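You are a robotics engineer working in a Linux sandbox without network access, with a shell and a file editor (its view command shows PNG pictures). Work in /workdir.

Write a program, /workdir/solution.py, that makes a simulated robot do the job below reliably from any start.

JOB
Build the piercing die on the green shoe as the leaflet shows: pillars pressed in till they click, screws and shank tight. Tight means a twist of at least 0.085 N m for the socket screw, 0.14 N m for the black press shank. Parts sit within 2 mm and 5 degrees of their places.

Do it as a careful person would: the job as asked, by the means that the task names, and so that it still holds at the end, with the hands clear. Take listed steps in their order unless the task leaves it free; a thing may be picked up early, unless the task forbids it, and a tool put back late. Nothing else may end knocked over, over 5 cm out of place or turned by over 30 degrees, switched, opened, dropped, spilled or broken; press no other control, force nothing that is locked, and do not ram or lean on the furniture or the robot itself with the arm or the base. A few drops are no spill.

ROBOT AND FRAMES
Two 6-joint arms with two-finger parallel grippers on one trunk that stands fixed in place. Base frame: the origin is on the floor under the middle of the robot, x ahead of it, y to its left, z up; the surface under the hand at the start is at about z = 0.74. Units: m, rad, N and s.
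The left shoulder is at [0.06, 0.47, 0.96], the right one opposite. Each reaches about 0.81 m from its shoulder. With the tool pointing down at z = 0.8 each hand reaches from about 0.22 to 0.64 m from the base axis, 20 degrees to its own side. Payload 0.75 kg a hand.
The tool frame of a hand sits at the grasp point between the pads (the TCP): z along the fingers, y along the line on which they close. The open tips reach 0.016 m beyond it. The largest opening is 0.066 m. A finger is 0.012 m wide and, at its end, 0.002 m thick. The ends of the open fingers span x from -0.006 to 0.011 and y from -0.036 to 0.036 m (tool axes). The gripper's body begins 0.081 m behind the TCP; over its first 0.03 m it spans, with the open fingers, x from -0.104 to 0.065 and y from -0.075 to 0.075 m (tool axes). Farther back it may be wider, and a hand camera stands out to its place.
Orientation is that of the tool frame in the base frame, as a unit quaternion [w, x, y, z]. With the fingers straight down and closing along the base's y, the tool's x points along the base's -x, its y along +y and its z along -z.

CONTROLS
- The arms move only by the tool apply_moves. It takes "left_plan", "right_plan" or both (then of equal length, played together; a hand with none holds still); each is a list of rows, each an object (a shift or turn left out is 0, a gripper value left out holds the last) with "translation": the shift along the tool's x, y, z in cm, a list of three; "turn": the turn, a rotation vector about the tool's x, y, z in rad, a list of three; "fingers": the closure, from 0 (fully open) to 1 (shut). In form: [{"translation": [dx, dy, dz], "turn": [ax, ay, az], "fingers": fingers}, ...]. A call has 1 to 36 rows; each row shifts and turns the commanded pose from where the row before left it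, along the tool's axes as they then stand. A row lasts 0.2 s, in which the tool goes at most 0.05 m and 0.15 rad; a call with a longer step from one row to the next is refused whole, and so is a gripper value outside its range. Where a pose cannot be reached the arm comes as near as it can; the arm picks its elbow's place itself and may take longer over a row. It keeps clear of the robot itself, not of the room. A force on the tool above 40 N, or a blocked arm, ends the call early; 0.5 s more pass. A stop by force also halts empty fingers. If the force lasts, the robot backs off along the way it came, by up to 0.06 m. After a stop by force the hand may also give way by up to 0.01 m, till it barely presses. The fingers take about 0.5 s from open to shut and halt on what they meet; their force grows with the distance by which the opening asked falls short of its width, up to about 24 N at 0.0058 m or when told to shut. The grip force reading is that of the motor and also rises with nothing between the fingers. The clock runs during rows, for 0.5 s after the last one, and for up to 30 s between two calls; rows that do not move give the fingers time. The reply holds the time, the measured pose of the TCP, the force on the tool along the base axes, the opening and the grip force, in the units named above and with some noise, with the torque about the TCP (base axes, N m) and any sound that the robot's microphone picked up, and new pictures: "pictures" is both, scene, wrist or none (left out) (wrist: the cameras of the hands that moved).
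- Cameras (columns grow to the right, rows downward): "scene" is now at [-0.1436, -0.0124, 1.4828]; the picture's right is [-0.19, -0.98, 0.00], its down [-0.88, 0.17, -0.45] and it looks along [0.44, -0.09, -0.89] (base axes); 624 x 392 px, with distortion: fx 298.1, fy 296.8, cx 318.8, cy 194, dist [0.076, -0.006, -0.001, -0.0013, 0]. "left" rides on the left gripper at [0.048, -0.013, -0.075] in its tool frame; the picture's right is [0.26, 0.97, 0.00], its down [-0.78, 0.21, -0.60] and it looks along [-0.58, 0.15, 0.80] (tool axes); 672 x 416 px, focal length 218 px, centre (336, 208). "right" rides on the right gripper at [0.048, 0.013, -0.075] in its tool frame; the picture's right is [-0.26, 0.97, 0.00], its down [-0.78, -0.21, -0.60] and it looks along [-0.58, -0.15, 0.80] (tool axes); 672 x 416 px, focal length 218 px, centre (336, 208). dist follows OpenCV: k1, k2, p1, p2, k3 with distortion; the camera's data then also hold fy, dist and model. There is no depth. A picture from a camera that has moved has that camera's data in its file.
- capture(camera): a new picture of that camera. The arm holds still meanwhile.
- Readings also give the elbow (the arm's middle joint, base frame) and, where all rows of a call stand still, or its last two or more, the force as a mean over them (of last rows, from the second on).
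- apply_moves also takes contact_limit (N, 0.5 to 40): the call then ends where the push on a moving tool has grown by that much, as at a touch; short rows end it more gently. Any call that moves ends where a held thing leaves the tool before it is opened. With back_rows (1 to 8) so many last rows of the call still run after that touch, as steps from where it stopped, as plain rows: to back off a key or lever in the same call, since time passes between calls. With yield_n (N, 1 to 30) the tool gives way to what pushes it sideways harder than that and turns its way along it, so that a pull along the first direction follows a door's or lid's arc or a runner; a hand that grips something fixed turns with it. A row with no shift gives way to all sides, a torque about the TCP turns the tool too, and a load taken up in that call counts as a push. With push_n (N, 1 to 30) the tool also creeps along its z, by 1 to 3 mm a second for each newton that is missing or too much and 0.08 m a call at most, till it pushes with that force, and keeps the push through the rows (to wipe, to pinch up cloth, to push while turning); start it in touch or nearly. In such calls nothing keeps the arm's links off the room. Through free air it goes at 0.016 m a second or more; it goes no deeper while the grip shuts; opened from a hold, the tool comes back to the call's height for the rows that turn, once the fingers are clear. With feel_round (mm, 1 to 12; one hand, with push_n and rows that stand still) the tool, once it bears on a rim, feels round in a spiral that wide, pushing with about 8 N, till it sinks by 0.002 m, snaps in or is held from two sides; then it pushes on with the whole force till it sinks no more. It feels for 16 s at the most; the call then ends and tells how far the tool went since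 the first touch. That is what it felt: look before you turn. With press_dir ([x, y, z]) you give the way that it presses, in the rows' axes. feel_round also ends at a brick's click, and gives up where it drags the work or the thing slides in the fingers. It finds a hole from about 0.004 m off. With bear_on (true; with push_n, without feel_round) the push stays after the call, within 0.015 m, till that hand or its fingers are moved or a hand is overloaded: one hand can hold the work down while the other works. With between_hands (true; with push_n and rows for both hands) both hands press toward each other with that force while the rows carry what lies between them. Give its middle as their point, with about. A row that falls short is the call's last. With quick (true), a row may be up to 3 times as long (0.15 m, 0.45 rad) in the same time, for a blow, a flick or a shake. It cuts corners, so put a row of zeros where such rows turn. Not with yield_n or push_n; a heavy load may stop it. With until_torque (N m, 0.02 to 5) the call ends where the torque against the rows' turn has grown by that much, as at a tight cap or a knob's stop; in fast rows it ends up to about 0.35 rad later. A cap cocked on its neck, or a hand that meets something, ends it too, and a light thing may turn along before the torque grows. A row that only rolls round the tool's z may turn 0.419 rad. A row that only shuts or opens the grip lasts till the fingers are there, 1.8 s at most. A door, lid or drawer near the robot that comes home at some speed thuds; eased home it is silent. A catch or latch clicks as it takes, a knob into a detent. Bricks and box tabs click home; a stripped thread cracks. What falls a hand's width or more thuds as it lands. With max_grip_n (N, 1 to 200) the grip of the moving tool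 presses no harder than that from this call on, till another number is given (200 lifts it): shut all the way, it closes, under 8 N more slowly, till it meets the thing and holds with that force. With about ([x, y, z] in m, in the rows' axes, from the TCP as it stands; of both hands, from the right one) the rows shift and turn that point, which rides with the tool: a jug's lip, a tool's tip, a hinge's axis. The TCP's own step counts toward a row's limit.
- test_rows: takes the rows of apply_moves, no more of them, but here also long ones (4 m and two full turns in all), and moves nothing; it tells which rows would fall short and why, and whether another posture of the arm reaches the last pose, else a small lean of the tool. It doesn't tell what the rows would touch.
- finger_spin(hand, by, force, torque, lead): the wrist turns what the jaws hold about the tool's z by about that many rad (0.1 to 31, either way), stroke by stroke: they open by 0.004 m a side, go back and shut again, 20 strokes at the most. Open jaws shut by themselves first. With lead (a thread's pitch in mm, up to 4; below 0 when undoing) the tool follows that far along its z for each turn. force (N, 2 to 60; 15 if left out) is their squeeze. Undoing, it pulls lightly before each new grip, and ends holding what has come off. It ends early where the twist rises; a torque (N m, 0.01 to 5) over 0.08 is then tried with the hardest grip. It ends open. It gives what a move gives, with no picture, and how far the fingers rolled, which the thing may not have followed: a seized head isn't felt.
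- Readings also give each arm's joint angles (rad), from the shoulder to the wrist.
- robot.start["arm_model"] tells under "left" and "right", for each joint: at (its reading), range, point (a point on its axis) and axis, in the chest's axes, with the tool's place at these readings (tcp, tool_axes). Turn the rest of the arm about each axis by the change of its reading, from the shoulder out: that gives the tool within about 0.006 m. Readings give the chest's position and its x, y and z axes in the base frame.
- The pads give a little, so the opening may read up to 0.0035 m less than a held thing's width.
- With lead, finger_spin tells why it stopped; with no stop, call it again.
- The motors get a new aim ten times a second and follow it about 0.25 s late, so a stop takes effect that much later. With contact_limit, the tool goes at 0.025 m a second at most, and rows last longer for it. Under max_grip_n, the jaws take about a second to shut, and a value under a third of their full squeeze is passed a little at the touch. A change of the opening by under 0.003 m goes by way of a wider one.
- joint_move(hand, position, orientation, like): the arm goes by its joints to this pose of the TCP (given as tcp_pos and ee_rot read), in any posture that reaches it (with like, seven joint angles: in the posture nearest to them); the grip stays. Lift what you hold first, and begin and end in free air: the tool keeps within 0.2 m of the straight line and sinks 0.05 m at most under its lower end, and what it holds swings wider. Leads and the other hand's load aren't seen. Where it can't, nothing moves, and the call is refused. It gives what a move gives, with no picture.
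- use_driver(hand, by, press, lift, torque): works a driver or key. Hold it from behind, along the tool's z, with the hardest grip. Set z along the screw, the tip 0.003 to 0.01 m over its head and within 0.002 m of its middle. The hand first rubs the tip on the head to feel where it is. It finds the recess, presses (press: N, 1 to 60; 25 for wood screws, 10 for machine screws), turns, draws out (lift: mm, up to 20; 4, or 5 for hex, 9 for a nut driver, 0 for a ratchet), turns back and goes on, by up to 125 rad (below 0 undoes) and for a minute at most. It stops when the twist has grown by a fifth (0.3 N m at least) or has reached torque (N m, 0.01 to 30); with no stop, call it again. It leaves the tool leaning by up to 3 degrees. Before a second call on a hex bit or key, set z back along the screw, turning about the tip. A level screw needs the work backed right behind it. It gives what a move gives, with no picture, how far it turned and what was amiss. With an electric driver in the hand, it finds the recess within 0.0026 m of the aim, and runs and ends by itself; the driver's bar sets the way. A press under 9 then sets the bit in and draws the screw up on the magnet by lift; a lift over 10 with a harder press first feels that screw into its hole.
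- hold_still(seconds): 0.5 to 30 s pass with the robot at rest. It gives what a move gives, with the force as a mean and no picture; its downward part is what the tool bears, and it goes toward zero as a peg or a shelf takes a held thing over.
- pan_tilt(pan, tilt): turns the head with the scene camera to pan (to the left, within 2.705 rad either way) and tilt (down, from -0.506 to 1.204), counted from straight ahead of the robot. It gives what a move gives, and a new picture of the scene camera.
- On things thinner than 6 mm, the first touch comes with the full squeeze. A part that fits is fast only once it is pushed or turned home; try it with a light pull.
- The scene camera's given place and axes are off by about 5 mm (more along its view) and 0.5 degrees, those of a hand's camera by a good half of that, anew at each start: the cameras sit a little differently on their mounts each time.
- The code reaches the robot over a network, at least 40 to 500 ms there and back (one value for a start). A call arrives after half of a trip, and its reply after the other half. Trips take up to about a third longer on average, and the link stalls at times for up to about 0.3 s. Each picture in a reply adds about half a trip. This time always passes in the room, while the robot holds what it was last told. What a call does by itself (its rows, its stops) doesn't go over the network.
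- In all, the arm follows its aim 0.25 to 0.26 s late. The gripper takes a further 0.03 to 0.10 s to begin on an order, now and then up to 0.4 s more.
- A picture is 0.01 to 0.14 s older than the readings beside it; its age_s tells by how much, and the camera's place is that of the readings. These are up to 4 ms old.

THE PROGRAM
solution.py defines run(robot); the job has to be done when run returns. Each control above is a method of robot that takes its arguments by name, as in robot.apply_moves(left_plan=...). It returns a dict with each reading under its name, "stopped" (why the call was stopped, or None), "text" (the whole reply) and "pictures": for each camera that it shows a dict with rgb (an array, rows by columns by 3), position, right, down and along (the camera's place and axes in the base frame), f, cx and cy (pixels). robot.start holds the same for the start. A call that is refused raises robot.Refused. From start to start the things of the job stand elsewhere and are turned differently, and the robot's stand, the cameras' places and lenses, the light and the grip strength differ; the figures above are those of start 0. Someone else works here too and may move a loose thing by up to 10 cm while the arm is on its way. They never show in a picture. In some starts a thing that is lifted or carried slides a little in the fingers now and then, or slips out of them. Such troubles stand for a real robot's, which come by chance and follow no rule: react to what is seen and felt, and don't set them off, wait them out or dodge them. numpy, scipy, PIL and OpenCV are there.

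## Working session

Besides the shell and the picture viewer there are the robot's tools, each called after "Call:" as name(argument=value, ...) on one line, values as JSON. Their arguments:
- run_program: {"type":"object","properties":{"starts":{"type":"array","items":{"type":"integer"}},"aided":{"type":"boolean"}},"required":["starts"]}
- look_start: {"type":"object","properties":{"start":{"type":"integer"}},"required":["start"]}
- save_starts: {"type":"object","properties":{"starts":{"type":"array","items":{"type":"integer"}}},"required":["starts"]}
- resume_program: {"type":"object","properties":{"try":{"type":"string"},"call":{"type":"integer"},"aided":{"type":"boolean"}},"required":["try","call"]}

Start 0 reads:
time_s: 0.0
left_tcp_pos: [0.3705, 0.29, 1.0171]
left_ee_rot: [-0.003, 0.001, 1.0, 0.003]
left_ft_force: [-1.0, 0.1, 0.0]
left_wrist_torque: [0.04, 0.05, 0.0]
left_opening: 0.0661
left_gripper_force: 0.1
left_joint angles: [0.527, 0.012, 0.0, 1.7, -0.002, 1.438, 0.525]
left_elbow: [0.1166, 0.4381, 1.2589]
right_tcp_pos: [0.348, -0.065, 0.9834]
right_ee_rot: [-0.003, -0.001, 1.0, -0.006]
right_ft_force: [-0.1, 0.7, 0.0]
right_wrist_torque: [-0.04, 0.0, 0.0]
right_opening: 0.066
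right_gripper_force: 0.1
right_joint angles: [0.953, 0.517, 0.0, 1.082, 0.0, 1.557, 0.951]
right_elbow: [0.178, -0.3086, 1.1892]
chest position: [-0.0001, 0.0001, 0.9599]
chest axes: [[1.0, -0.0002, 0.0], [0.0002, 1.0, 0.0], [0.0, 0.0, 1.0]]
head pan, tilt: [-0.194, 1.103]
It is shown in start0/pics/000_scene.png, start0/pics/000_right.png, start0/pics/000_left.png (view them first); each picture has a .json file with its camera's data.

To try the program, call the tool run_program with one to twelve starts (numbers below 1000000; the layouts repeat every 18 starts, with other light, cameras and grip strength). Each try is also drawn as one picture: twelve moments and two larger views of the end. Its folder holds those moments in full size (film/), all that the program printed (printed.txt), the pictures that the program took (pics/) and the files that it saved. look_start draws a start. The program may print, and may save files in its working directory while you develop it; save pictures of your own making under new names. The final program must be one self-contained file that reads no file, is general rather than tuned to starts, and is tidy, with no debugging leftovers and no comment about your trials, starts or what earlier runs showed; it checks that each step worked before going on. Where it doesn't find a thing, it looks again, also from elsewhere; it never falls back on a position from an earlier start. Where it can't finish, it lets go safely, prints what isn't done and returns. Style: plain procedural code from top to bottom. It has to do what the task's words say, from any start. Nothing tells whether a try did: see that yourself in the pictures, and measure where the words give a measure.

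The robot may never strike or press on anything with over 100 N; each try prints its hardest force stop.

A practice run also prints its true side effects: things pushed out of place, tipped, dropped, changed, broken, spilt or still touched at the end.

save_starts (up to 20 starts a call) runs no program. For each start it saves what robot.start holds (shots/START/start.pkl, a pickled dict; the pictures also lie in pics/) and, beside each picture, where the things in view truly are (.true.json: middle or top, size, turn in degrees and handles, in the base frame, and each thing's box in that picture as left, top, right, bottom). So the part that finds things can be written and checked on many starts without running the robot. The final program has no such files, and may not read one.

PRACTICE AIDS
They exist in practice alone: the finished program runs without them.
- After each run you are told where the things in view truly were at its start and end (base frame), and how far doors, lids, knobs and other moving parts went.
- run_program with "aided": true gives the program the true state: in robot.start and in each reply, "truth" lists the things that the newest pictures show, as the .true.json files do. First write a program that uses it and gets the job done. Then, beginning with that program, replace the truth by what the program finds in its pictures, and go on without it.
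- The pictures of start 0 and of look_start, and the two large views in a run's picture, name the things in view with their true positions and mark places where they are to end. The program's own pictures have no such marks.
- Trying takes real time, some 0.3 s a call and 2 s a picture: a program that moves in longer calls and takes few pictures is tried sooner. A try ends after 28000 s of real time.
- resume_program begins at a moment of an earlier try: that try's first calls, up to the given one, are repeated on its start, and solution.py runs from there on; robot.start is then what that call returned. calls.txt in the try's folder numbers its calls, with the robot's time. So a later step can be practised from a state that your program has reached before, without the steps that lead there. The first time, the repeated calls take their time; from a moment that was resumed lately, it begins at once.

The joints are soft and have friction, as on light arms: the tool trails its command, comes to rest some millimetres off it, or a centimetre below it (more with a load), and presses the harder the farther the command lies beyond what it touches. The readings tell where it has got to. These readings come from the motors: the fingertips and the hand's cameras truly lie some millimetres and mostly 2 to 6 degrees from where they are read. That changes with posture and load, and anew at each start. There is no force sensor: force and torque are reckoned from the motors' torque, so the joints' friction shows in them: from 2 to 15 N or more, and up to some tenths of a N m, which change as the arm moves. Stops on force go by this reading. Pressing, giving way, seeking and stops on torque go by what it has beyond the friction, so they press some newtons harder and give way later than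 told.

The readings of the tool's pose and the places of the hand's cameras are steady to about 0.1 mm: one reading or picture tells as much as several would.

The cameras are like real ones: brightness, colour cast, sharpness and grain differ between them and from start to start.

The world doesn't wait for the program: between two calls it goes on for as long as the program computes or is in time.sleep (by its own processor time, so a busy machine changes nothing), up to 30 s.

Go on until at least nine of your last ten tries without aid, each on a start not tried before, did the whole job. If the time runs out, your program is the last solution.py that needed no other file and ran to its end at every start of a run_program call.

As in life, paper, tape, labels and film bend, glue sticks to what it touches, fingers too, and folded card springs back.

```bash
cd /workdir; ls -laR . | head -50; cat start0/pics/*.json; nproc; free -g; python3 -c "import cv2, scipy, numpy, sys; print(cv2.__version__, scipy.__version__, numpy.__version__, sys.version)"
```

```text
.:
total 16
drwxr-xr-x  4 agent agent 4096 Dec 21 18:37 .
drwxr-xr-x 22 root  root  4096 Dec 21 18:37 ..
drwxr-xr-x  2 agent agent 4096 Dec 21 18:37 pics
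drwxr-xr-x  3 agent agent 4096 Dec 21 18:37 start0

./pics:
total 8
drwxr-xr-x 2 agent agent 4096 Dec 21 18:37 .
drwxr-xr-x 4 agent agent 4096 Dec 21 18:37 ..

./start0:
total 12
drwxr-xr-x 3 agent agent 4096 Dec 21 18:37 .
drwxr-xr-x 4 agent agent 4096 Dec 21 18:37 ..
drwxr-xr-x 2 agent agent 4096 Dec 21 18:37 pics

./start0/pics:
total 1064
drwxr-xr-x 2 agent agent   4096 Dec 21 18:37 .
drwxr-xr-x 3 agent agent   4096 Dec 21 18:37 ..
-rw-r--r-- 1 agent agent    195 Jan  1  1970 000_left.json
-rw-r--r-- 1 agent agent 373983 Jan  1  1970 000_left.png
-rw-r--r-- 1 agent agent    197 Jan  1  1970 000_right.json
-rw-r--r-- 1 agent agent 367784 Jan  1  1970 000_right.png
-rw-r--r-- 1 agent agent    278 Jan  1  1970 000_scene.json
-rw-r--r-- 1 agent agent 322152 Jan  1  1970 000_scene.png
{"position": [0.3231, 0.2766, 1.092], "right": [-0.2546, 0.967, 0.0053], "down": [0.7795, 0.202, 0.5929], "along": [0.5722, 0.1551, -0.8053], "f": 218.1, "cx": 336.0, "cy": 208.0, "age_s": 0.055}{"position": [0.2997, -0.051, 1.0584], "right": [0.255, 0.9669, -0.0161], "down": [0.7803, -0.1959, 0.594], "along": [0.5711, -0.164, -0.8043], "f": 218.1, "cx": 336.0, "cy": 208.0, "age_s": 0.051}{"position": [-0.1436, -0.0124, 1.4828], "right": [-0.1922, -0.9814, 0.0], "down": [-0.8756, 0.1715, -0.4515], "along": [0.4431, -0.0868, -0.8923], "f": 298.1, "cx": 318.8, "cy": 194.0, "fy": 296.8, "dist": [0.076, -0.006, -0.001, -0.0013, 0], "model": "radial", "age_s": 0.043}2
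               total        used        free      shared  buff/cache   available
Mem:               3           0           3           0           0           3
Swap:              0           0           0
4.12.0 1.16.1 2.3.5 3.13.15 (main, Aug  5 2026, 12:25:43) [GCC 15.3.0]
```

View /workdir/start0/pics/000_scene.png

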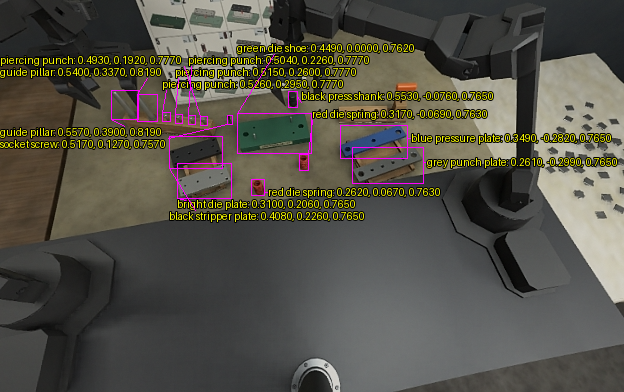

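View /workdir/start0/pics/000_right.png

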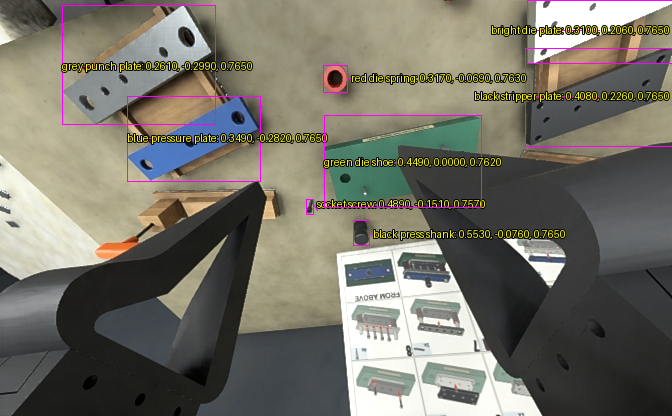

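View /workdir/start0/pics/000_left.png

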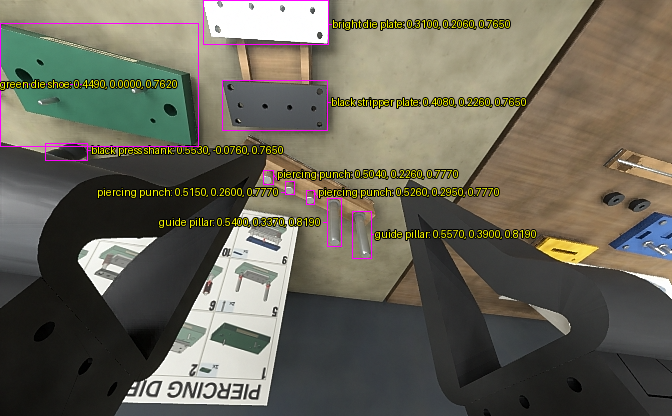

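Call:
save_starts(starts=[0,1,2,3,4,5,6,7,8,9,10,11,12,13,14,15,16,17])

```text
shots/0: start.pkl, pics/000_scene.true.json, pics/000_right.true.json, pics/000_left.true.json
shots/1: start.pkl, pics/000_scene.true.json, pics/000_right.true.json, pics/000_left.true.json
shots/2: start.pkl, pics/000_scene.true.json, pics/000_right.true.json, pics/000_left.true.json
shots/3: start.pkl, pics/000_scene.true.json, pics/000_right.true.json, pics/000_left.true.json
shots/4: start.pkl, pics/000_scene.true.json, pics/000_right.true.json, pics/000_left.true.json
shots/5: start.pkl, pics/000_scene.true.json, pics/000_right.true.json, pics/000_left.true.json
shots/6: start.pkl, pics/000_scene.true.json, pics/000_right.true.json, pics/000_left.true.json
shots/7: start.pkl, pics/000_scene.true.json, pics/000_right.true.json, pics/000_left.true.json
shots/8: start.pkl, pics/000_scene.true.json, pics/000_right.true.json, pics/000_left.true.json
shots/9: start.pkl, pics/000_scene.true.json, pics/000_right.true.json, pics/000_left.true.json
shots/10: start.pkl, pics/000_scene.true.json, pics/000_right.true.json, pics/000_left.true.json
shots/11: start.pkl, pics/000_scene.true.json, pics/000_right.true.json, pics/000_left.true.json
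shots/12: start.pkl, pics/000_scene.true.json, pics/000_right.true.json, pics/000_left.true.json
shots/13: start.pkl, pics/000_scene.true.json, pics/000_right.true.json, pics/000_left.true.json
shots/14: start.pkl, pics/000_scene.true.json, pics/000_right.true.json, pics/000_left.true.json
shots/15: start.pkl, pics/000_scene.true.json, pics/000_right.true.json, pics/000_left.true.json
shots/16: start.pkl, pics/000_scene.true.json, pics/000_right.true.json, pics/000_left.true.json
shots/17: start.pkl, pics/000_scene.true.json, pics/000_right.true.json, pics/000_left.true.json
```

Call:
look_start(start=1)

```text
time_s: 0.0
left_tcp_pos: [0.363, 0.2082, 1.0162]
left_ee_rot: [-0.004, 0.001, 1.0, 0.004]
left_ft_force: [-0.1, -0.1, -0.7]
left_wrist_torque: [0.01, -0.01, 0.03]
left_opening: 0.0662
left_gripper_force: 0.0
left_joint angles: [0.712, 0.154, 0.0, 1.524, 0.0, 1.477, 0.71]
left_elbow: [0.1398, 0.4001, 1.2475]
right_tcp_pos: [0.2886, -0.0281, 1.0489]
right_ee_rot: [-0.003, -0.002, 1.0, -0.005]
right_ft_force: [-0.3, 0.5, 0.5]
right_wrist_torque: [-0.01, 0.03, 0.01]
right_opening: 0.0659
right_gripper_force: 0.0
right_joint angles: [1.094, 0.548, 0.0, 0.808, 0.0, 1.798, 1.089]
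right_elbow: [0.1534, -0.2869, 1.1863]
chest position: [0.0001, 0.0001, 0.96]
chest axes: [[1.0, 0.0, 0.0], [0.0, 1.0, 0.0], [0.0, 0.0, 1.0]]
head pan, tilt: [-0.113, 0.859]
pictures: runs/002_start1/pics/000_scene.png, runs/002_start1/pics/000_right.png, runs/002_start1/pics/000_left.png
```

```bash
cd /workdir; ls -R shots/0; cat shots/0/pics/000_scene.true.json; python3 -c "
import pickle,pprint
d=pickle.load(open('shots/0/start.pkl','rb'))
for k,v in d.items():
    if k=='pictures':
        for kk,vv in v.items(): print(kk,{a:(b if a!='rgb' else b.shape) for a,b in vv.items()})
    else: print(k, repr(v))
"
```

```text
shots/0:
pics
start.pkl

shots/0/pics:
000_left.json
000_left.png
000_left.true.json
000_right.json
000_right.png
000_right.true.json
000_scene.json
000_scene.png
000_scene.true.json
{"time_s": 0.0, "things": [{"name": "bright die plate", "centre": [0.31, 0.206, 0.765], "size": [0.132, 0.056, 0.011], "yaw": -78.0, "tilt": 0, "foot_top_z": [0.76, 0.771], "box": [177, 163, 231, 198]}, {"name": "black stripper plate", "centre": [0.408, 0.226, 0.765], "size": [0.132, 0.056, 0.01], "yaw": -78.0, "tilt": 0, "foot_top_z": [0.76, 0.77], "box": [169, 136, 222, 168]}, {"name": "red die spring", "centre": [0.262, 0.067, 0.763], "size": [0.026, 0.026, 0.046], "yaw": 1.0, "tilt": 0, "foot_top_z": [0.74, 0.786], "box": [251, 179, 264, 195]}, {"name": "red die spring", "centre": [0.317, -0.069, 0.763], "size": [0.026, 0.026, 0.046], "yaw": 70.0, "tilt": 0, "foot_top_z": [0.74, 0.786], "box": [299, 154, 308, 170]}, {"name": "piercing punch", "centre": [0.526, 0.295, 0.777], "size": [0.013, 0.013, 0.054], "yaw": -108.0, "tilt": 0, "foot_top_z": [0.75, 0.804], "box": [162, 112, 170, 121]}, {"name": "piercing punch", "centre": [0.515, 0.26, 0.777], "size": [0.013, 0.013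, 0.054], "yaw": -108.0, "tilt": 0, "foot_top_z": [0.75, 0.804], "box": [175, 114, 182, 123]}, {"name": "piercing punch", "centre": [0.504, 0.226, 0.777], "size": [0.013, 0.013, 0.054], "yaw": -108.0, "tilt": 0, "foot_top_z": [0.75, 0.804], "box": [188, 115, 195, 124]}, {"name": "piercing punch", "centre": [0.493, 0.192, 0.777], "size": [0.013, 0.013, 0.054], "yaw": -108.0, "tilt": 0, "foot_top_z": [0.75, 0.804], "box": [200, 116, 207, 125]}, {"name": "grey punch plate", "centre": [0.261, -0.299, 0.765], "size": [0.198, 0.042, 0.01], "yaw": -79.0, "tilt": 0, "foot_top_z": [0.76, 0.77], "box": [352, 147, 423, 183]}, {"name": "blue pressure plate", "centre": [0.349, -0.282, 0.765], "size": [0.198, 0.042, 0.01], "yaw": -79.0, "tilt": 0, "foot_top_z": [0.76, 0.77], "box": [340, 125, 407, 158]}, {"name": "guide pillar", "centre": [0.557, 0.39, 0.819], "size": [0.024, 0.024, 0.11], "yaw": -108.0, "tilt": 0, "foot_top_z": [0.763, 0.874], "box": [111, 90, 138, 119]}, {"name": "socket screw", "centre": [0.489, -0.151, 0.757], "size": [0.01, 0.01, 0.034], "yaw": 145.0, "tilt": 0, "foot_top_z": [0.74, 0.774]}, {"name": "guide pillar", "centre": [0.54, 0.337, 0.819], "size": [0.024, 0.024, 0.11], "yaw": -108.0, "tilt": 0, "foot_top_z": [0.763, 0.874], "box": [137, 94, 157, 121]}, {"name": "socket screw", "centre": [0.517, 0.127, 0.757], "size": [0.01, 0.01, 0.034], "yaw": 128.0, "tilt": 0, "foot_top_z": [0.74, 0.774], "box": [227, 115, 232, 124]}, {"name": "black press shank", "centre": [0.553, -0.076, 0.765], "size": [0.025, 0.025, 0.05], "yaw": 129.0, "tilt": 0, "foot_top_z": [0.74, 0.789], "box": [288, 91, 297, 107]}, {"name": "green die shoe", "centre": [0.449, 0.0, 0.762], "size": [0.208, 0.096, 0.044], "yaw": -90.0, "tilt": 0, "foot_top_z": [0.74, 0.784], "box": [237, 113, 311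, 153]}]}stopped None
text 'time_s: 0.0\nleft_tcp_pos: [0.3705, 0.29, 1.0171]\nleft_ee_rot: [-0.003, 0.001, 1.0, 0.003]\nleft_ft_force: [-1.0, 0.1, 0.0]\nleft_wrist_torque: [0.04, 0.05, 0.0]\nleft_opening: 0.0661\nleft_gripper_force: 0.1\nleft_joint angles: [0.527, 0.012, 0.0, 1.7, -0.002, 1.438, 0.525]\nleft_elbow: [0.1166, 0.4381, 1.2589]\nright_tcp_pos: [0.348, -0.065, 0.9834]\nright_ee_rot: [-0.003, -0.001, 1.0, -0.006]\nright_ft_force: [-0.1, 0.7, 0.0]\nright_wrist_torque: [-0.04, 0.0, 0.0]\nright_opening: 0.066\nright_gripper_force: 0.1\nright_joint angles: [0.953, 0.517, 0.0, 1.082, 0.0, 1.557, 0.951]\nright_elbow: [0.178, -0.3086, 1.1892]\nchest position: [-0.0001, 0.0001, 0.9599]\nchest axes: [[1.0, -0.0002, 0.0], [0.0002, 1.0, 0.0], [0.0, 0.0, 1.0]]\nhead pan, tilt: [-0.194, 1.103]'
time_s 0.0
left_tcp_pos [0.3705, 0.29, 1.0171]
left_ee_rot [-0.003, 0.001, 1.0, 0.003]
left_ft_force [-1.0, 0.1, 0.0]
left_wrist_torque [0.04, 0.05, 0.0]
left_opening 0.0661
left_gripper_force 0.1
left_joint angles [0.527, 0.012, 0.0, 1.7, -0.002, 1.438, 0.525]
left_elbow [0.1166, 0.4381, 1.2589]
right_tcp_pos [0.348, -0.065, 0.9834]
right_ee_rot [-0.003, -0.001, 1.0, -0.006]
right_ft_force [-0.1, 0.7, 0.0]
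right_wrist_torque [-0.04, 0.0, 0.0]
right_opening 0.066
right_gripper_force 0.1
right_joint angles [0.953, 0.517, 0.0, 1.082, 0.0, 1.557, 0.951]
right_elbow [0.178, -0.3086, 1.1892]
chest position [-0.0001, 0.0001, 0.9599]
chest axes [[1.0, -0.0002, 0.0], [0.0002, 1.0, 0.0], [0.0, 0.0, 1.0]]
head pan, tilt [-0.194, 1.103]
scene {'position': array([-0.1436, -0.0124,  1.4828]), 'right': array([-0.1922, -0.9814,  0.    ]), 'down': array([-0.8756,  0.1715, -0.4515]), 'along': array([ 0.4431, -0.0868, -0.8923]), 'f': 298.1, 'cx': 318.8, 'cy': 194.0, 'fy': 296.8, 'dist': array([ 0.076 , -0.006 , -0.001 , -0.0013,  0.    ]), 'model': 'radial', 'age_s': 0.043, 'rgb': (392, 624, 3)}
right {'position': array([ 0.2997, -0.051 ,  1.0584]), 'right': array([ 0.255 ,  0.9669, -0.0161]), 'down': array([ 0.7803, -0.1959,  0.594 ]), 'along': array([ 0.5711, -0.164 , -0.8043]), 'f': 218.1, 'cx': 336.0, 'cy': 208.0, 'age_s': 0.051, 'rgb': (416, 672, 3)}
left {'position': array([0.3231, 0.2766, 1.092 ]), 'right': array([-0.2546,  0.967 ,  0.0053]), 'down': array([0.7795, 0.202 , 0.5929]), 'along': array([ 0.5722,  0.1551, -0.8053]), 'f': 218.1, 'cx': 336.0, 'cy': 208.0, 'age_s': 0.055, 'rgb': (416, 672, 3)}
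arm_model {'left': {'at': [0.52657, 0.01292, 0.0, 1.69995, -0.00209, 1.43763, 0.52482], 'range': [[-3.05433, 3.05433], [-1.81514, 1.22173], [0.0, 0.0], [0.03491, 3.10669], [-3.05433, 3.05433], [-1.8326, 2.19911], [-3.05433, 3.05433]], 'point': [[0.06, 0.47, -0.0481], [0.06, 0.47, 0.0], [0.06, 0.47, 0.0], [0.1148, 0.4381, 0.2992], [0.286, 0.3386, 0.2709], [0.3716, 0.2888, 0.2567], [0.3709, 0.2895, 0.152]], 'axis': [[0.0, 0.0, -1.0], [0.5026, 0.8645, 0.0], [0.0, 0.0, 0.0], [0.5026, 0.8645, 0.0], [-0.8558, 0.4976, 0.1416], [0.5029, 0.8644, 0.002], [0.0067, -0.0062, 1.0]], 'slides': [False, False, False, False, False, False, False], 'tcp': [0.3703, 0.2901, 0.057], 'tool_axes': [[-1.0, 0.0013, 0.0059], [0.0013, 1.0, 0.0062], [-0.0059, 0.0062, -1.0]]}, 'right': {'at': [0.9533, 0.51697, 0.0, 1.08158, -0.00052, 1.55771, 0.95138], 'range': [[-3.05433, 3.05433], [-1.81514, 1.22173], [0.0, 0.0], [0.03491, 3.10669], [-3.05433, 3.05433], [-1.8326, 2.19911], [-3.05433, 3.05433]], 'point': [[0.06, -0.47, -0.048], [0.06, -0.47, 0.0], [0.06, -0.47, 0.0], [0.1758, -0.3069, 0.2314], [0.2916, -0.1439, 0.2258], [0.3494, -0.0624, 0.223], [0.3486, -0.0637, 0.1183]], 'axis': [[0.0, 0.0, 1.0], [-0.8154, 0.5789, 0.0], [0.0, 0.0, 0.0], [-0.8154, 0.5789, 0.0], [0.5787, 0.815, -0.0278], [-0.8154, 0.5789, -0.0005], [-0.0081, -0.0122, -0.9999]], 'slides': [False, False, False, False, False, False, False], 'tcp': [0.3479, -0.0648, 0.0233], 'tool_axes': [[-1.0, -0.0012, 0.0073], [-0.0013, 0.9999, -0.0122], [-0.0073, -0.0122, -0.9999]]}}
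```

View /workdir/runs/002_start1/pics/000_scene.png

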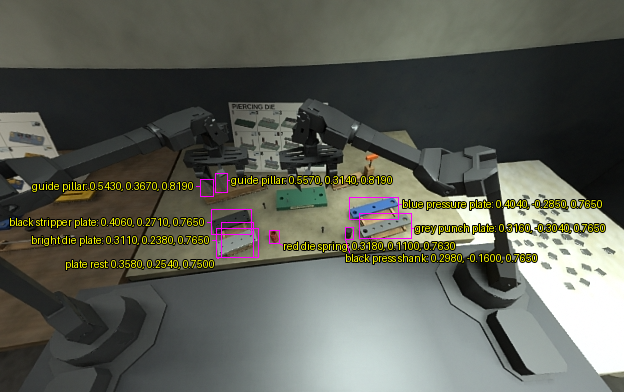

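```bash
cd /workdir; mkdir -p v; cat > lay.py <<'E'
import json,glob,pickle
for s in range(18):
    th={}
    for c in ('scene','left','right'):
        for t in json.load(open(f'shots/{s}/pics/000_{c}.true.json'))['things']:
            th[(t['name'],tuple(t['centre']))]=t
    d=pickle.load(open(f'shots/{s}/start.pkl','rb'))
    print('---',s,d['left_tcp_pos'],d['right_tcp_pos'],d['head pan, tilt'], d['pictures']['scene']['position'])
    for k in sorted(th):
        t=th[k]
        if 'piercing' in t['name'] and s>0: continue
        print('   ',t['name'],t['centre'],t['size'],t['yaw'],t['tilt'],t['foot_top_z'],{a:b for a,b in t.items() if a not in ('name','centre','size','yaw','tilt','foot_top_z','box')} or '')
E
python3 lay.py | head -150
python3 -c "
import pickle,cv2,numpy as np
ims=[pickle.load(open(f'shots/{s}/start.pkl','rb'))['pictures']['scene']['rgb'] for s in range(18)]
for k in range(2):
    cv2.imwrite(f'v/sc{k}.png',np.vstack([np.hstack(ims[9*k+3*i:9*k+3*i+3]) for i in range(3)])[...,::-1])
"
```

```text
--- 0 [0.3705, 0.29, 1.0171] [0.348, -0.065, 0.9834] [-0.194, 1.103] [-0.1436 -0.0124  1.4828]
    black press shank [0.553, -0.076, 0.765] [0.025, 0.025, 0.05] 129.0 0 [0.74, 0.789] 
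    black stripper plate [0.408, 0.226, 0.765] [0.132, 0.056, 0.01] -78.0 0 [0.76, 0.77] 
    blue pressure plate [0.349, -0.282, 0.765] [0.198, 0.042, 0.01] -79.0 0 [0.76, 0.77] 
    bright die plate [0.31, 0.206, 0.765] [0.132, 0.056, 0.011] -78.0 0 [0.76, 0.771] 
    green die shoe [0.449, 0.0, 0.762] [0.208, 0.096, 0.044] -90.0 0 [0.74, 0.784] 
    grey punch plate [0.261, -0.299, 0.765] [0.198, 0.042, 0.01] -79.0 0 [0.76, 0.77] 
    guide pillar [0.54, 0.337, 0.819] [0.024, 0.024, 0.11] -108.0 0 [0.763, 0.874] 
    guide pillar [0.557, 0.39, 0.819] [0.024, 0.024, 0.11] -108.0 0 [0.763, 0.874] 
    piercing punch [0.493, 0.192, 0.777] [0.013, 0.013, 0.054] -108.0 0 [0.75, 0.804] 
    piercing punch [0.504, 0.226, 0.777] [0.013, 0.013, 0.054] -108.0 0 [0.75, 0.804] 
    piercing punch [0.515, 0.26, 0.777] [0.013, 0.013, 0.054] -108.0 0 [0.75, 0.804] 
    piercing punch [0.526, 0.295, 0.777] [0.013, 0.013, 0.054] -108.0 0 [0.75, 0.804] 
    red die spring [0.262, 0.067, 0.763] [0.026, 0.026, 0.046] 1.0 0 [0.74, 0.786] 
    red die spring [0.317, -0.069, 0.763] [0.026, 0.026, 0.046] 70.0 0 [0.74, 0.786] 
    socket screw [0.489, -0.151, 0.757] [0.01, 0.01, 0.034] 145.0 0 [0.74, 0.774] 
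    socket screw [0.517, 0.127, 0.757] [0.01, 0.01, 0.034] 128.0 0 [0.74, 0.774] 
--- 1 [0.363, 0.2082, 1.0162] [0.2886, -0.0281, 1.0489] [-0.113, 0.859] [-0.1274 -0.009   1.5005]
    black press shank [0.298, -0.16, 0.765] [0.025, 0.025, 0.05] -83.0 0 [0.74, 0.789] 
    black stripper plate [0.406, 0.271, 0.765] [0.132, 0.056, 0.01] -71.0 0 [0.76, 0.77] 
    blue pressure plate [0.404, -0.285, 0.765] [0.198, 0.042, 0.01] -78.0 0 [0.76, 0.77] 
    bright die plate [0.311, 0.238, 0.765] [0.132, 0.056, 0.011] -71.0 0 [0.76, 0.771] 
    grey punch plate [0.316, -0.304, 0.765] [0.198, 0.042, 0.01] -78.0 0 [0.76, 0.77] 
    guide pillar [0.543, 0.367, 0.819] [0.024, 0.024, 0.11] -75.0 0 [0.763, 0.874] 
    guide pillar [0.557, 0.314, 0.819] [0.024, 0.024, 0.11] -75.0 0 [0.763, 0.874] 
    plate rest [0.358, 0.254, 0.75] [0.092, 0.16, 0.02] -71.0 0 [0.74, 0.76] 
    red die spring [0.318, 0.11, 0.763] [0.026, 0.026, 0.046] 152.0 0 [0.74, 0.786] 
    red die spring [0.612, 0.039, 0.763] [0.026, 0.026, 0.046] 58.0 0 [0.74, 0.786] 
    socket screw [0.328, -0.07, 0.757] [0.01, 0.01, 0.034] -177.0 0 [0.74, 0.774] 
    socket screw [0.47, 0.152, 0.757] [0.01, 0.01, 0.034] 99.0 0 [0.74, 0.774] 
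--- 2 [0.4197, 0.2837, 0.9985] [0.3496, -0.0558, 0.9818] [0.255, 0.895] [-0.1316  0.0197  1.4976]
    black press shank [0.609, -0.308, 0.765] [0.025, 0.025, 0.05] 8.0 0 [0.74, 0.789] 
    black stripper plate [0.414, 0.258, 0.765] [0.132, 0.056, 0.01] -78.0 0 [0.76, 0.77] 
    blue pressure plate [0.462, -0.207, 0.765] [0.198, 0.042, 0.01] -103.0 0 [0.76, 0.77] 
    bright die plate [0.316, 0.238, 0.765] [0.132, 0.056, 0.011] -78.0 0 [0.76, 0.771] 
    grey punch plate [0.374, -0.187, 0.765] [0.198, 0.042, 0.01] -103.0 0 [0.76, 0.77] 
    guide pillar [0.564, 0.368, 0.819] [0.024, 0.024, 0.11] -103.0 0 [0.763, 0.874] 
    guide pillar [0.576, 0.422, 0.819] [0.024, 0.024, 0.11] -103.0 0 [0.763, 0.874] 
    plate rest [0.365, 0.248, 0.75] [0.092, 0.16, 0.02] -78.0 0 [0.74, 0.76] 
    red die spring [0.34, 0.131, 0.763] [0.026, 0.026, 0.046] 145.0 0 [0.74, 0.786] 
    red die spring [0.378, 0.023, 0.763] [0.026, 0.026, 0.046] 149.0 0 [0.74, 0.786] 
    socket screw [0.28, -0.13, 0.757] [0.01, 0.01, 0.034] 117.0 0 [0.74, 0.774] 
    socket screw [0.421, 0.075, 0.757] [0.01, 0.01, 0.034] -31.0 0 [0.74, 0.774] 
--- 3 [0.4386, 0.4006, 1.0053] [0.289, -0.0229, 1.0417] [0.218, 0.81] [-0.1263  0.0178  1.5045]
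    black press shank [0.463, -0.24, 0.765] [0.025, 0.025, 0.05] 149.0 0 [0.74, 0.789] 
    black stripper plate [0.374, 0.296, 0.765] [0.132, 0.056, 0.01] -80.0 0 [0.76, 0.77] 
    blue pressure plate [0.38, -0.25, 0.765] [0.198, 0.042, 0.01] -95.0 0 [0.76, 0.77] 
    bright die plate [0.276, 0.278, 0.765] [0.132, 0.056, 0.011] -80.0 0 [0.76, 0.771] 
    drilled block [0.543, 0.322, 0.76] [0.25, 0.044, 0.041] -100.0 0 [0.74, 0.781] 
    grey punch plate [0.29, -0.242, 0.765] [0.198, 0.042, 0.01] -95.0 0 [0.76, 0.77] 
    guide pillar [0.551, 0.366, 0.819] [0.024, 0.024, 0.11] -100.0 0 [0.763, 0.874] 
    guide pillar [0.561, 0.42, 0.819] [0.024, 0.024, 0.11] -100.0 0 [0.763, 0.874] 
    red die spring [0.253, 0.06, 0.763] [0.026, 0.026, 0.046] -180.0 0 [0.74, 0.786] 
    red die spring [0.34, 0.143, 0.763] [0.026, 0.026, 0.046] 127.0 0 [0.74, 0.786] 
    socket screw [0.525, -0.016, 0.757] [0.01, 0.01, 0.034] -34.0 0 [0.74, 0.774] 
    socket screw [0.53, 0.17, 0.757] [0.01, 0.01, 0.034] -132.0 0 [0.74, 0.774] 
--- 4 [0.3481, 0.69, 0.9918] [0.3638, -0.2075, 1.0546] [-0.037, 0.808] [-0.1243 -0.0031  1.5047]
    black press shank [0.514, -0.432, 0.765] [0.025, 0.025, 0.05] -96.0 0 [0.74, 0.789] 
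    black stripper plate [0.476, 0.173, 0.765] [0.132, 0.056, 0.01] -75.0 0 [0.76, 0.77] 
    blue pressure plate [0.44, -0.386, 0.765] [0.198, 0.042, 0.01] -92.0 0 [0.76, 0.77] 
    bright die plate [0.38, 0.147, 0.765] [0.132, 0.056, 0.011] -75.0 0 [0.76, 0.771] 
    grey punch plate [0.35, -0.383, 0.765] [0.198, 0.042, 0.01] -92.0 0 [0.76, 0.77] 
    guide pillar [0.601, 0.212, 0.819] [0.024, 0.024, 0.11] -90.0 0 [0.763, 0.874] 
    guide pillar [0.601, 0.267, 0.819] [0.024, 0.024, 0.11] -90.0 0 [0.763, 0.874] 
    knurled thumb nut [0.474, 0.855, 0.747] [0.028, 0.028, 0.015] -90.0 0 [0.74, 0.755] 
    red die spring [0.378, -0.079, 0.763] [0.026, 0.026, 0.046] -77.0 0 [0.74, 0.786] 
    red die spring [0.39, -0.245, 0.763] [0.026, 0.026, 0.046] -40.0 0 [0.74, 0.786] 
    socket screw [0.319, -0.254, 0.757] [0.01, 0.01, 0.034] 70.0 0 [0.74, 0.774] 
    socket screw [0.505, -0.324, 0.757] [0.01, 0.01, 0.034] 81.0 0 [0.74, 0.774] 
    steel wire length [0.406, 0.805, 0.766] [0.25, 0.005, 0.005] -90.0 11 [0.764, 0.769] 
    wire rest [0.406, 0.805, 0.753] [0.2, 0.034, 0.027] -90.0 0 [0.74, 0.766] 
--- 5 [0.365, 0.205, 1.0525] [0.3406, -0.0954, 0.994] [0.236, 0.778] [-0.1251  0.0196  1.5072]
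    black press shank [0.701, -0.324, 0.765] [0.025, 0.025, 0.05] -41.0 0 [0.74, 0.789] 
    black stripper plate [0.457, 0.181, 0.765] [0.132, 0.056, 0.01] -117.0 0 [0.76, 0.77] 
    blue pressure plate [0.491, -0.287, 0.765] [0.198, 0.042, 0.01] -103.0 0 [0.76, 0.77] 
    bright die plate [0.368, 0.226, 0.765] [0.132, 0.056, 0.011] -117.0 0 [0.76, 0.771] 
    green die shoe [0.549, -0.05, 0.762] [0.208, 0.096, 0.044] -90.0 0 [0.74, 0.784] 
    grey punch plate [0.404, -0.266, 0.765] [0.198, 0.042, 0.01] -103.0 0 [0.76, 0.77] 
    guide pillar [0.559, 0.349, 0.819] [0.024, 0.024, 0.11] -62.0 0 [0.763, 0.874] 
    guide pillar [0.584, 0.301, 0.819] [0.024, 0.024, 0.11] -62.0 0 [0.763, 0.874] 
    plate rest [0.413, 0.204, 0.75] [0.092, 0.16, 0.02] -117.0 0 [0.74, 0.76] 
    red die spring [0.317, -0.245, 0.763] [0.026, 0.026, 0.046] 165.0 0 [0.74, 0.786] 
    red die spring [0.402, -0.109, 0.763] [0.026, 0.026, 0.046] -48.0 0 [0.74, 0.786] 
    socket screw [0.684, -0.156, 0.757] [0.01, 0.01, 0.034] 168.0 0 [0.74, 0.774] 
--- 6 [0.3608, 0.2116, 0.9944] [0.279, -0.0796, 1.0407] [0.227, 1.129] [-0.146   0.014   1.4811]
    black press shank [0.221, -0.28, 0.765] [0.025, 0.025, 0.05] 11.0 0 [0.74, 0.789] 
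    black stripper plate [0.353, 0.195, 0.765] [0.132, 0.056, 0.01] -68.0 0 [0.76, 0.77] 
    blue pressure plate [0.412, -0.291, 0.765] [0.198, 0.042, 0.01] -82.0 0 [0.76, 0.77] 
    bright die plate [0.26, 0.158, 0.765] [0.132, 0.056, 0.011] -68.0 0 [0.76, 0.771] 
    drilled block [0.513, 0.266, 0.76] [0.25, 0.044, 0.041] -75.0 0 [0.74, 0.781] 
    grey punch plate [0.323, -0.304, 0.765] [0.198, 0.042, 0.01] -82.0 0 [0.76, 0.77] 
    guide pillar [0.488, 0.363, 0.819] [0.024, 0.024, 0.11] -75.0 0 [0.763, 0.874] 
    guide pillar [0.501, 0.309, 0.819] [0.024, 0.024, 0.11] -75.0 0 [0.763, 0.874] 
    plate rest [0.307, 0.176, 0.75] [0.092, 0.16, 0.02] -68.0 0 [0.74, 0.76] 
    red die spring [0.331, 0.052, 0.763] [0.026, 0.026, 0.046] -162.0 0 [0.74, 0.786] 
    red die spring [0.445, 0.101, 0.763] [0.026, 0.026, 0.046] -57.0 0 [0.74, 0.786] 
    socket screw [0.479, -0.202, 0.757] [0.01, 0.01, 0.034] -79.0 0 [0.74, 0.774] 
--- 7 [0.3202, 0.2696, 1.0731] [0.3534, -0.0173, 0.9538] [0.175, 1.026] [-0.1382  0.0122  1.488 ]
    black press shank [0.483, -0.025, 0.765] [0.025, 0.025, 0.05] 31.0 0 [0.74, 0.789] 
    black stripper plate [0.385, 0.289, 0.765] [0.132, 0.056, 0.01] -94.0 0 [0.76, 0.77] 
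    blue pressure plate [0.333, -0.205, 0.765] [0.198, 0.042, 0.01] -75.0 0 [0.76, 0.77] 
    bright die plate [0.286, 0.296, 0.765] [0.132, 0.056, 0.011] -94.0 0 [0.76, 0.771] 
    green die shoe [0.399, 0.05, 0.762] [0.208, 0.096, 0.044] -90.0 0 [0.74, 0.784] 
    grey punch plate [0.246, -0.229, 0.765] [0.198, 0.042, 0.01] -75.0 0 [0.76, 0.77] 
    guide pillar [0.506, 0.33, 0.819] [0.024, 0.024, 0.11] -97.0 0 [0.763, 0.874] 
    guide pillar [0.512, 0.385, 0.819] [0.024, 0.024, 0.11] -97.0 0 [0.763, 0.874] 
    red die spring [0.215, 0.253, 0.763] [0.026, 0.026, 0.046] 137.0 0 [0.74, 0.786] 
    red die spring [0.282, 0.091, 0.763] [0.026, 0.026, 0.046] -173.0 0 [0.74, 0.786] 
    socket screw [0.455, -0.078, 0.757] [0.01, 0.01, 0.034] -104.0 0 [0.74, 0.774] 
    socket screw [0.515, -0.337, 0.757] [0.01, 0.01, 0.034] -26.0 0 [0.74, 0.774] 
--- 8 [0.3439, 0.3516, 1.0317] [0.2878, -0.037, 1.055] [-0.094, 0.672] [-0.1186 -0.0084  1.5164]
    black press shank [0.56, -0.128, 0.765] [0.025, 0.025, 0.05] 102.0 0 [0.74, 0.789] 
    black stripper plate [0.527, 0.352, 0.765] [0.132, 0.056, 0.01] -88.0 0 [0.76, 0.77] 
    blue pressure plate [0.504, -0.165, 0.765] [0.198, 0.042, 0.01] -90.0 0 [0.76, 0.77] 
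    bright die plate [0.427, 0.349, 0.765] [0.132, 0.056, 0.011] -88.0 0 [0.76, 0.771] 
    grey punch plate [0.414, -0.165, 0.765] [0.198, 0.042, 0.01] -90.0 0 [0.76, 0.77] 
    guide pillar [0.646, 0.447, 0.819] [0.024, 0.024, 0.11] -106.0 0 [0.763, 0.874] 
    guide pillar [0.661, 0.5, 0.819] [0.024, 0.024, 0.11] -106.0 0 [0.763, 0.874] 
    plate rest [0.477, 0.351, 0.75] [0.092, 0.16, 0.02] -88.0 0 [0.74, 0.76] 
    red die spring [0.389, 0.022, 0.763] [0.026, 0.026, 0.046] -70.0 0 [0.74, 0.786] 
    red die spring [0.645, 0.208, 0.763] [0.026, 0.026, 0.046] 176.0 0 [0.74, 0.786] 
    socket screw [0.34, -0.163, 0.757] [0.01, 0.01, 0.034] -137.0 0 [0.74, 0.774] 
    socket screw [0.633, 0.067, 0.757] [0.01, 0.01, 0.034] -98.0 0 [0.74, 0.774] 
--- 9 [0.31, 0.1711, 1.0541] [0.3271, -0.1356, 1.0503] [-0.202, 0.897] [-0.1307 -0.0157  1.4975]
    black press shank [0.521, -0.188, 0.765] [0.025, 0.025, 0.05] 173.0 0 [0.74, 0.789] 
    black stripper plate [0.43, 0.238, 0.765] [0.132, 0.056, 0.01] -67.0 0 [0.76, 0.77] 
    blue pressure plate [0.419, -0.278, 0.765] [0.198, 0.042, 0.01] -87.0 0 [0.76, 0.77] 
    bright die plate [0.338, 0.198, 0.765] [0.132, 0.056, 0.011] -67.0 0 [0.76, 0.771] 
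    grey punch plate [0.329, -0.282, 0.765] [0.198, 0.042, 0.01] -87.0 0 [0.76, 0.77] 
    guide pillar [0.592, 0.291, 0.819] [0.024, 0.024, 0.11] -107.0 0 [0.763, 0.874] 
    guide pillar [0.609, 0.343, 0.819] [0.024, 0.024, 0.11] -107.0 0 [0.763, 0.874] 
    plate rest [0.384, 0.218, 0.75] [0.092, 0.16, 0.02] -67.0 0 [0.74, 0.76] 
    red die spring [0.351, -0.049, 0.763] [0.026, 0.026, 0.046] -158.0 0 [0.74, 0.786] 
    red die spring [0.609, -0.055, 0.763] [0.026, 0.026, 0.046] 70.0 0 [0.74, 0.786] 
    socket screw [0.352, -0.16, 0.757] [0.01, 0.01, 0.034] -103.0 0 [0.74, 0.774] 
    socket screw [0.41, -0.025, 0.757] [0.01, 0.01, 0.034] -109.0 0 [0.74, 0.774] 
--- 10 [0.289, 0.7539, 1.0687] [0.2761, -0.0874, 1.0699] [0.103, 0.904] [-0.13    0.0079  1.4969]
    black press shank [0.348, -0.316, 0.765] [0.025, 0.025, 0.05] 151.0 0 [0.74, 0.789] 
    black stripper plate [0.512, 0.236, 0.765] [0.132, 0.056, 0.01] -103.0 0 [0.76, 0.77] 
    blue pressure plate [0.526, -0.252, 0.765] [0.198, 0.042, 0.01] -96.0 0 [0.76, 0.77] 
    bright die plate [0.415, 0.258, 0.765] [0.132, 0.056, 0.011] -103.0 0 [0.76, 0.771] 
    green die shoe [0.549, 0.0, 0.762] [0.208, 0.096, 0.044] -90.0 0 [0.74, 0.784] 
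    grey punch plate [0.436, -0.242, 0.765] [0.198, 0.042, 0.01] -96.0 0 [0.76, 0.77] 
    guide pillar [0.613, 0.329, 0.819] [0.024, 0.024, 0.11] -95.0 0 [0.763, 0.874] 
    guide pillar [0.618, 0.384, 0.819] [0.024, 0.024, 0.11] -95.0 0 [0.763, 0.874] 
    knurled thumb nut [0.524, 0.955, 0.747] [0.028, 0.028, 0.015] -90.0 0 [0.74, 0.755] 
    plate rest [0.481, -0.247, 0.75] [0.148, 0.16, 0.02] -96.0 0 [0.74, 0.76] 
    red die spring [0.396, -0.044, 0.763] [0.026, 0.026, 0.046] -73.0 0 [0.74, 0.786] 
    red die spring [0.411, -0.096, 0.763] [0.026, 0.026, 0.046] -118.0 0 [0.74, 0.786] 
    steel wire length [0.456, 0.905, 0.766] [0.25, 0.005, 0.005] -90.0 11 [0.764, 0.769] 
```

View /workdir/v/sc0.png

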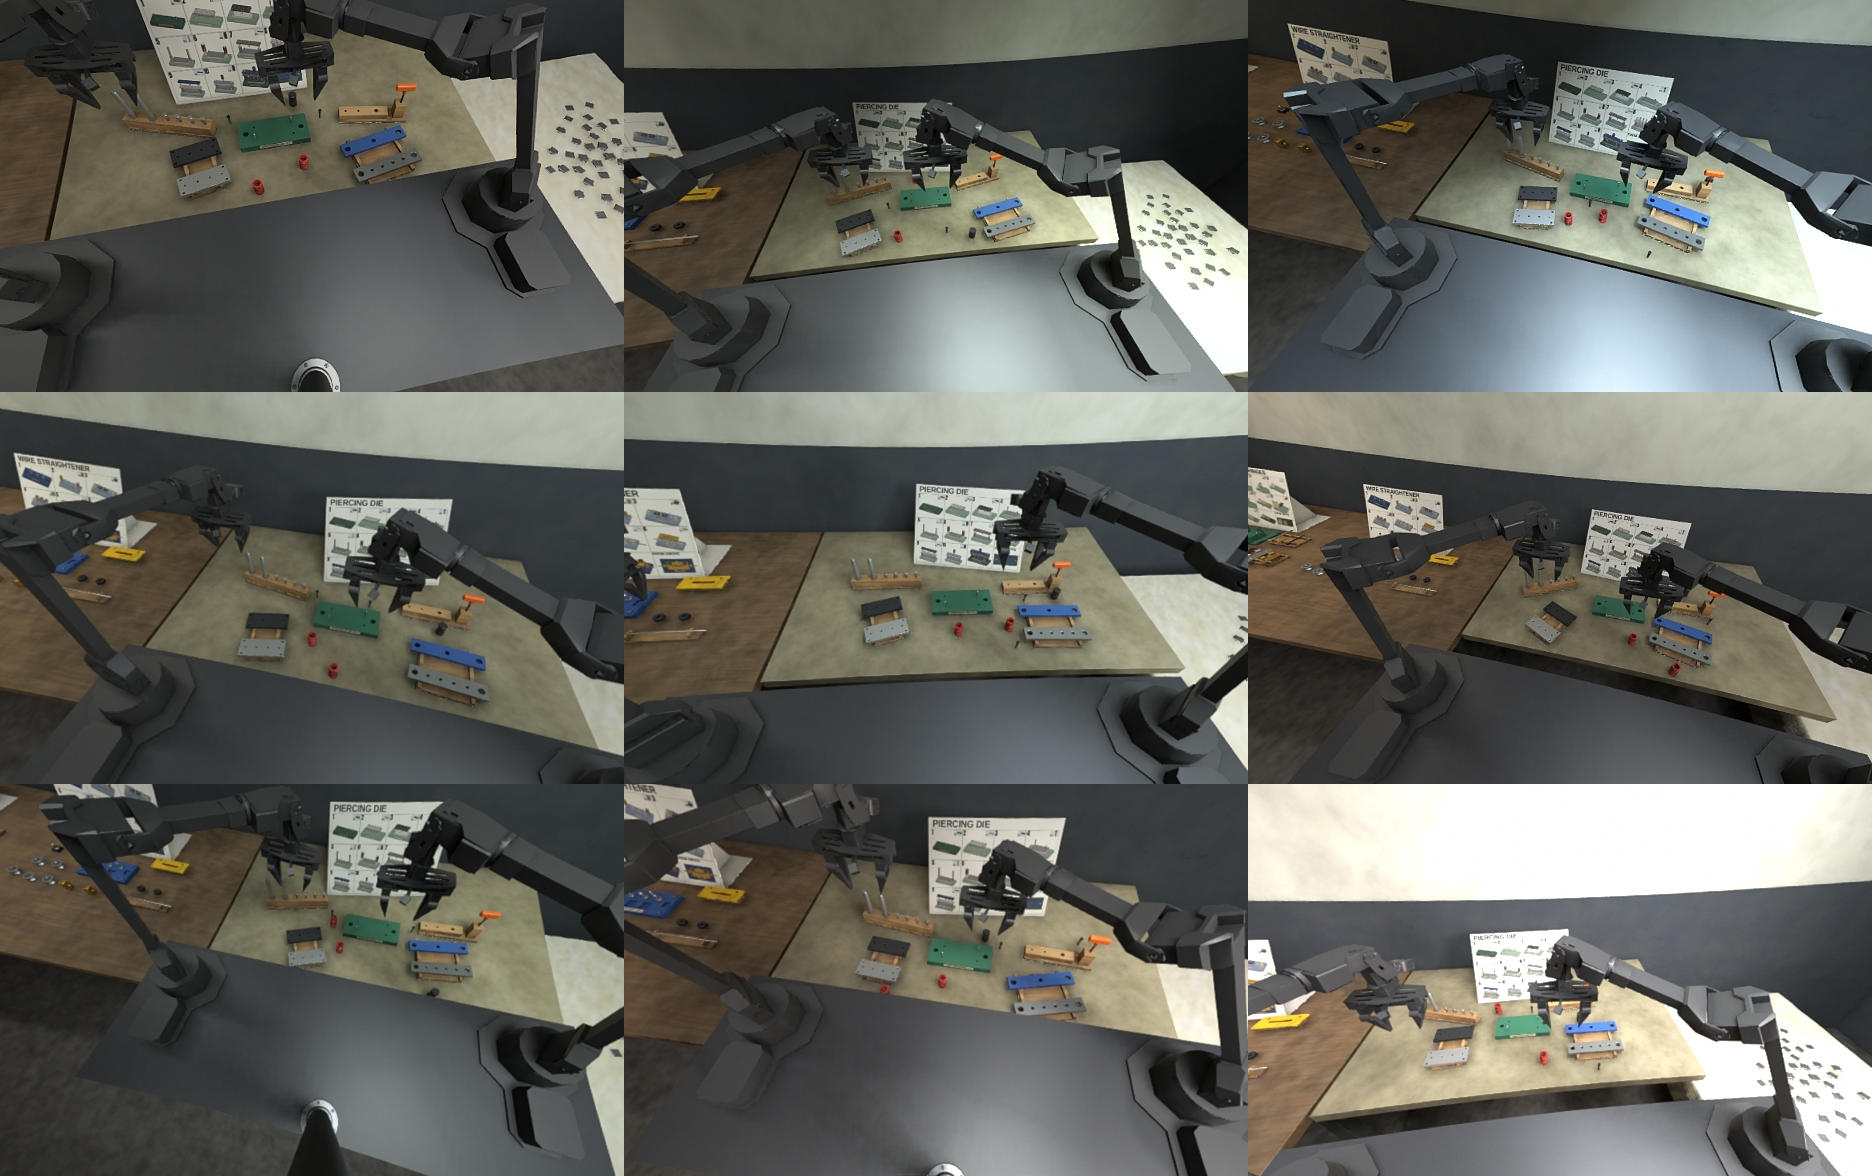

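```bash
cd /workdir; cat > solution.py <<'E'
import numpy as np, os, sys, time, pickle
from scipy.spatial.transform import Rotation as Rot
def pose(r,h):
    q=r[h+'_ee_rot']; return np.array(r[h+'_tcp_pos']), Rot.from_quat([q[1],q[2],q[3],q[0]]).as_matrix()
DOWN=np.diag([-1.,1,-1])
S={}
def go(robot,h,p,R,f=None,pic='none',**kw):
    p0,R0=S[h]
    rv=Rot.from_matrix(R0.T@R).as_rotvec()
    n=int(max(1,np.ceil(np.linalg.norm(p-p0)/0.03),np.ceil(np.linalg.norm(rv)/0.12)))
    rows=[]
    for i in range(n):
        Ri=R0@Rot.from_rotvec(rv*i/n).as_matrix()
        row=dict(translation=list(100*Ri.T@(p-p0)/n),turn=list(rv/n))
        if f is not None: row['fingers']=f
        rows.append(row)
    r=robot.apply_moves(**{h+'_plan':rows},pictures=pic,**kw)
    S[h]=(p,R)
    pm,Rm=pose(r,h)
    print(h,n,'t',r['time_s'],'err',np.round((pm-p)*1000,1),np.round(np.degrees(Rot.from_matrix(Rm@R.T).as_rotvec()),2),r[h+'_ft_force'],r['stopped'])
    return r
def run(robot):
    print(os.getcwd(), os.listdir('.'), [m for m in dir(robot) if not m.startswith('_')])
    r=robot.start
    print(r['truth'])
    for h in('left','right'): S[h]=pose(r,h)
    r=go(robot,'left',np.array([0.3,0.45,1.0]),DOWN)
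    print(r['text']); print(r.keys())
    R=Rot.from_euler('y',-20,degrees=True).as_matrix()@DOWN
    for p in ([0.5,-0.05,1.0],[0.56,0.0,0.98],[0.56,0.08,0.98],[0.56,-0.08,0.98],[0.56,-0.08,0.9],[0.56,0.0,0.9],[0.56,0.08,0.9]):
        r=go(robot,'right',np.array(p),R,pic='wrist')
    print(r['text']); print(r['truth'])
    r=go(robot,'right',np.array([0.4,-0.3,1.0]),DOWN,pic='both')
    r=robot.pan_tilt(pan=0,tilt=0.85)
    print(r['text'])
E
```

```text
(no output)
```

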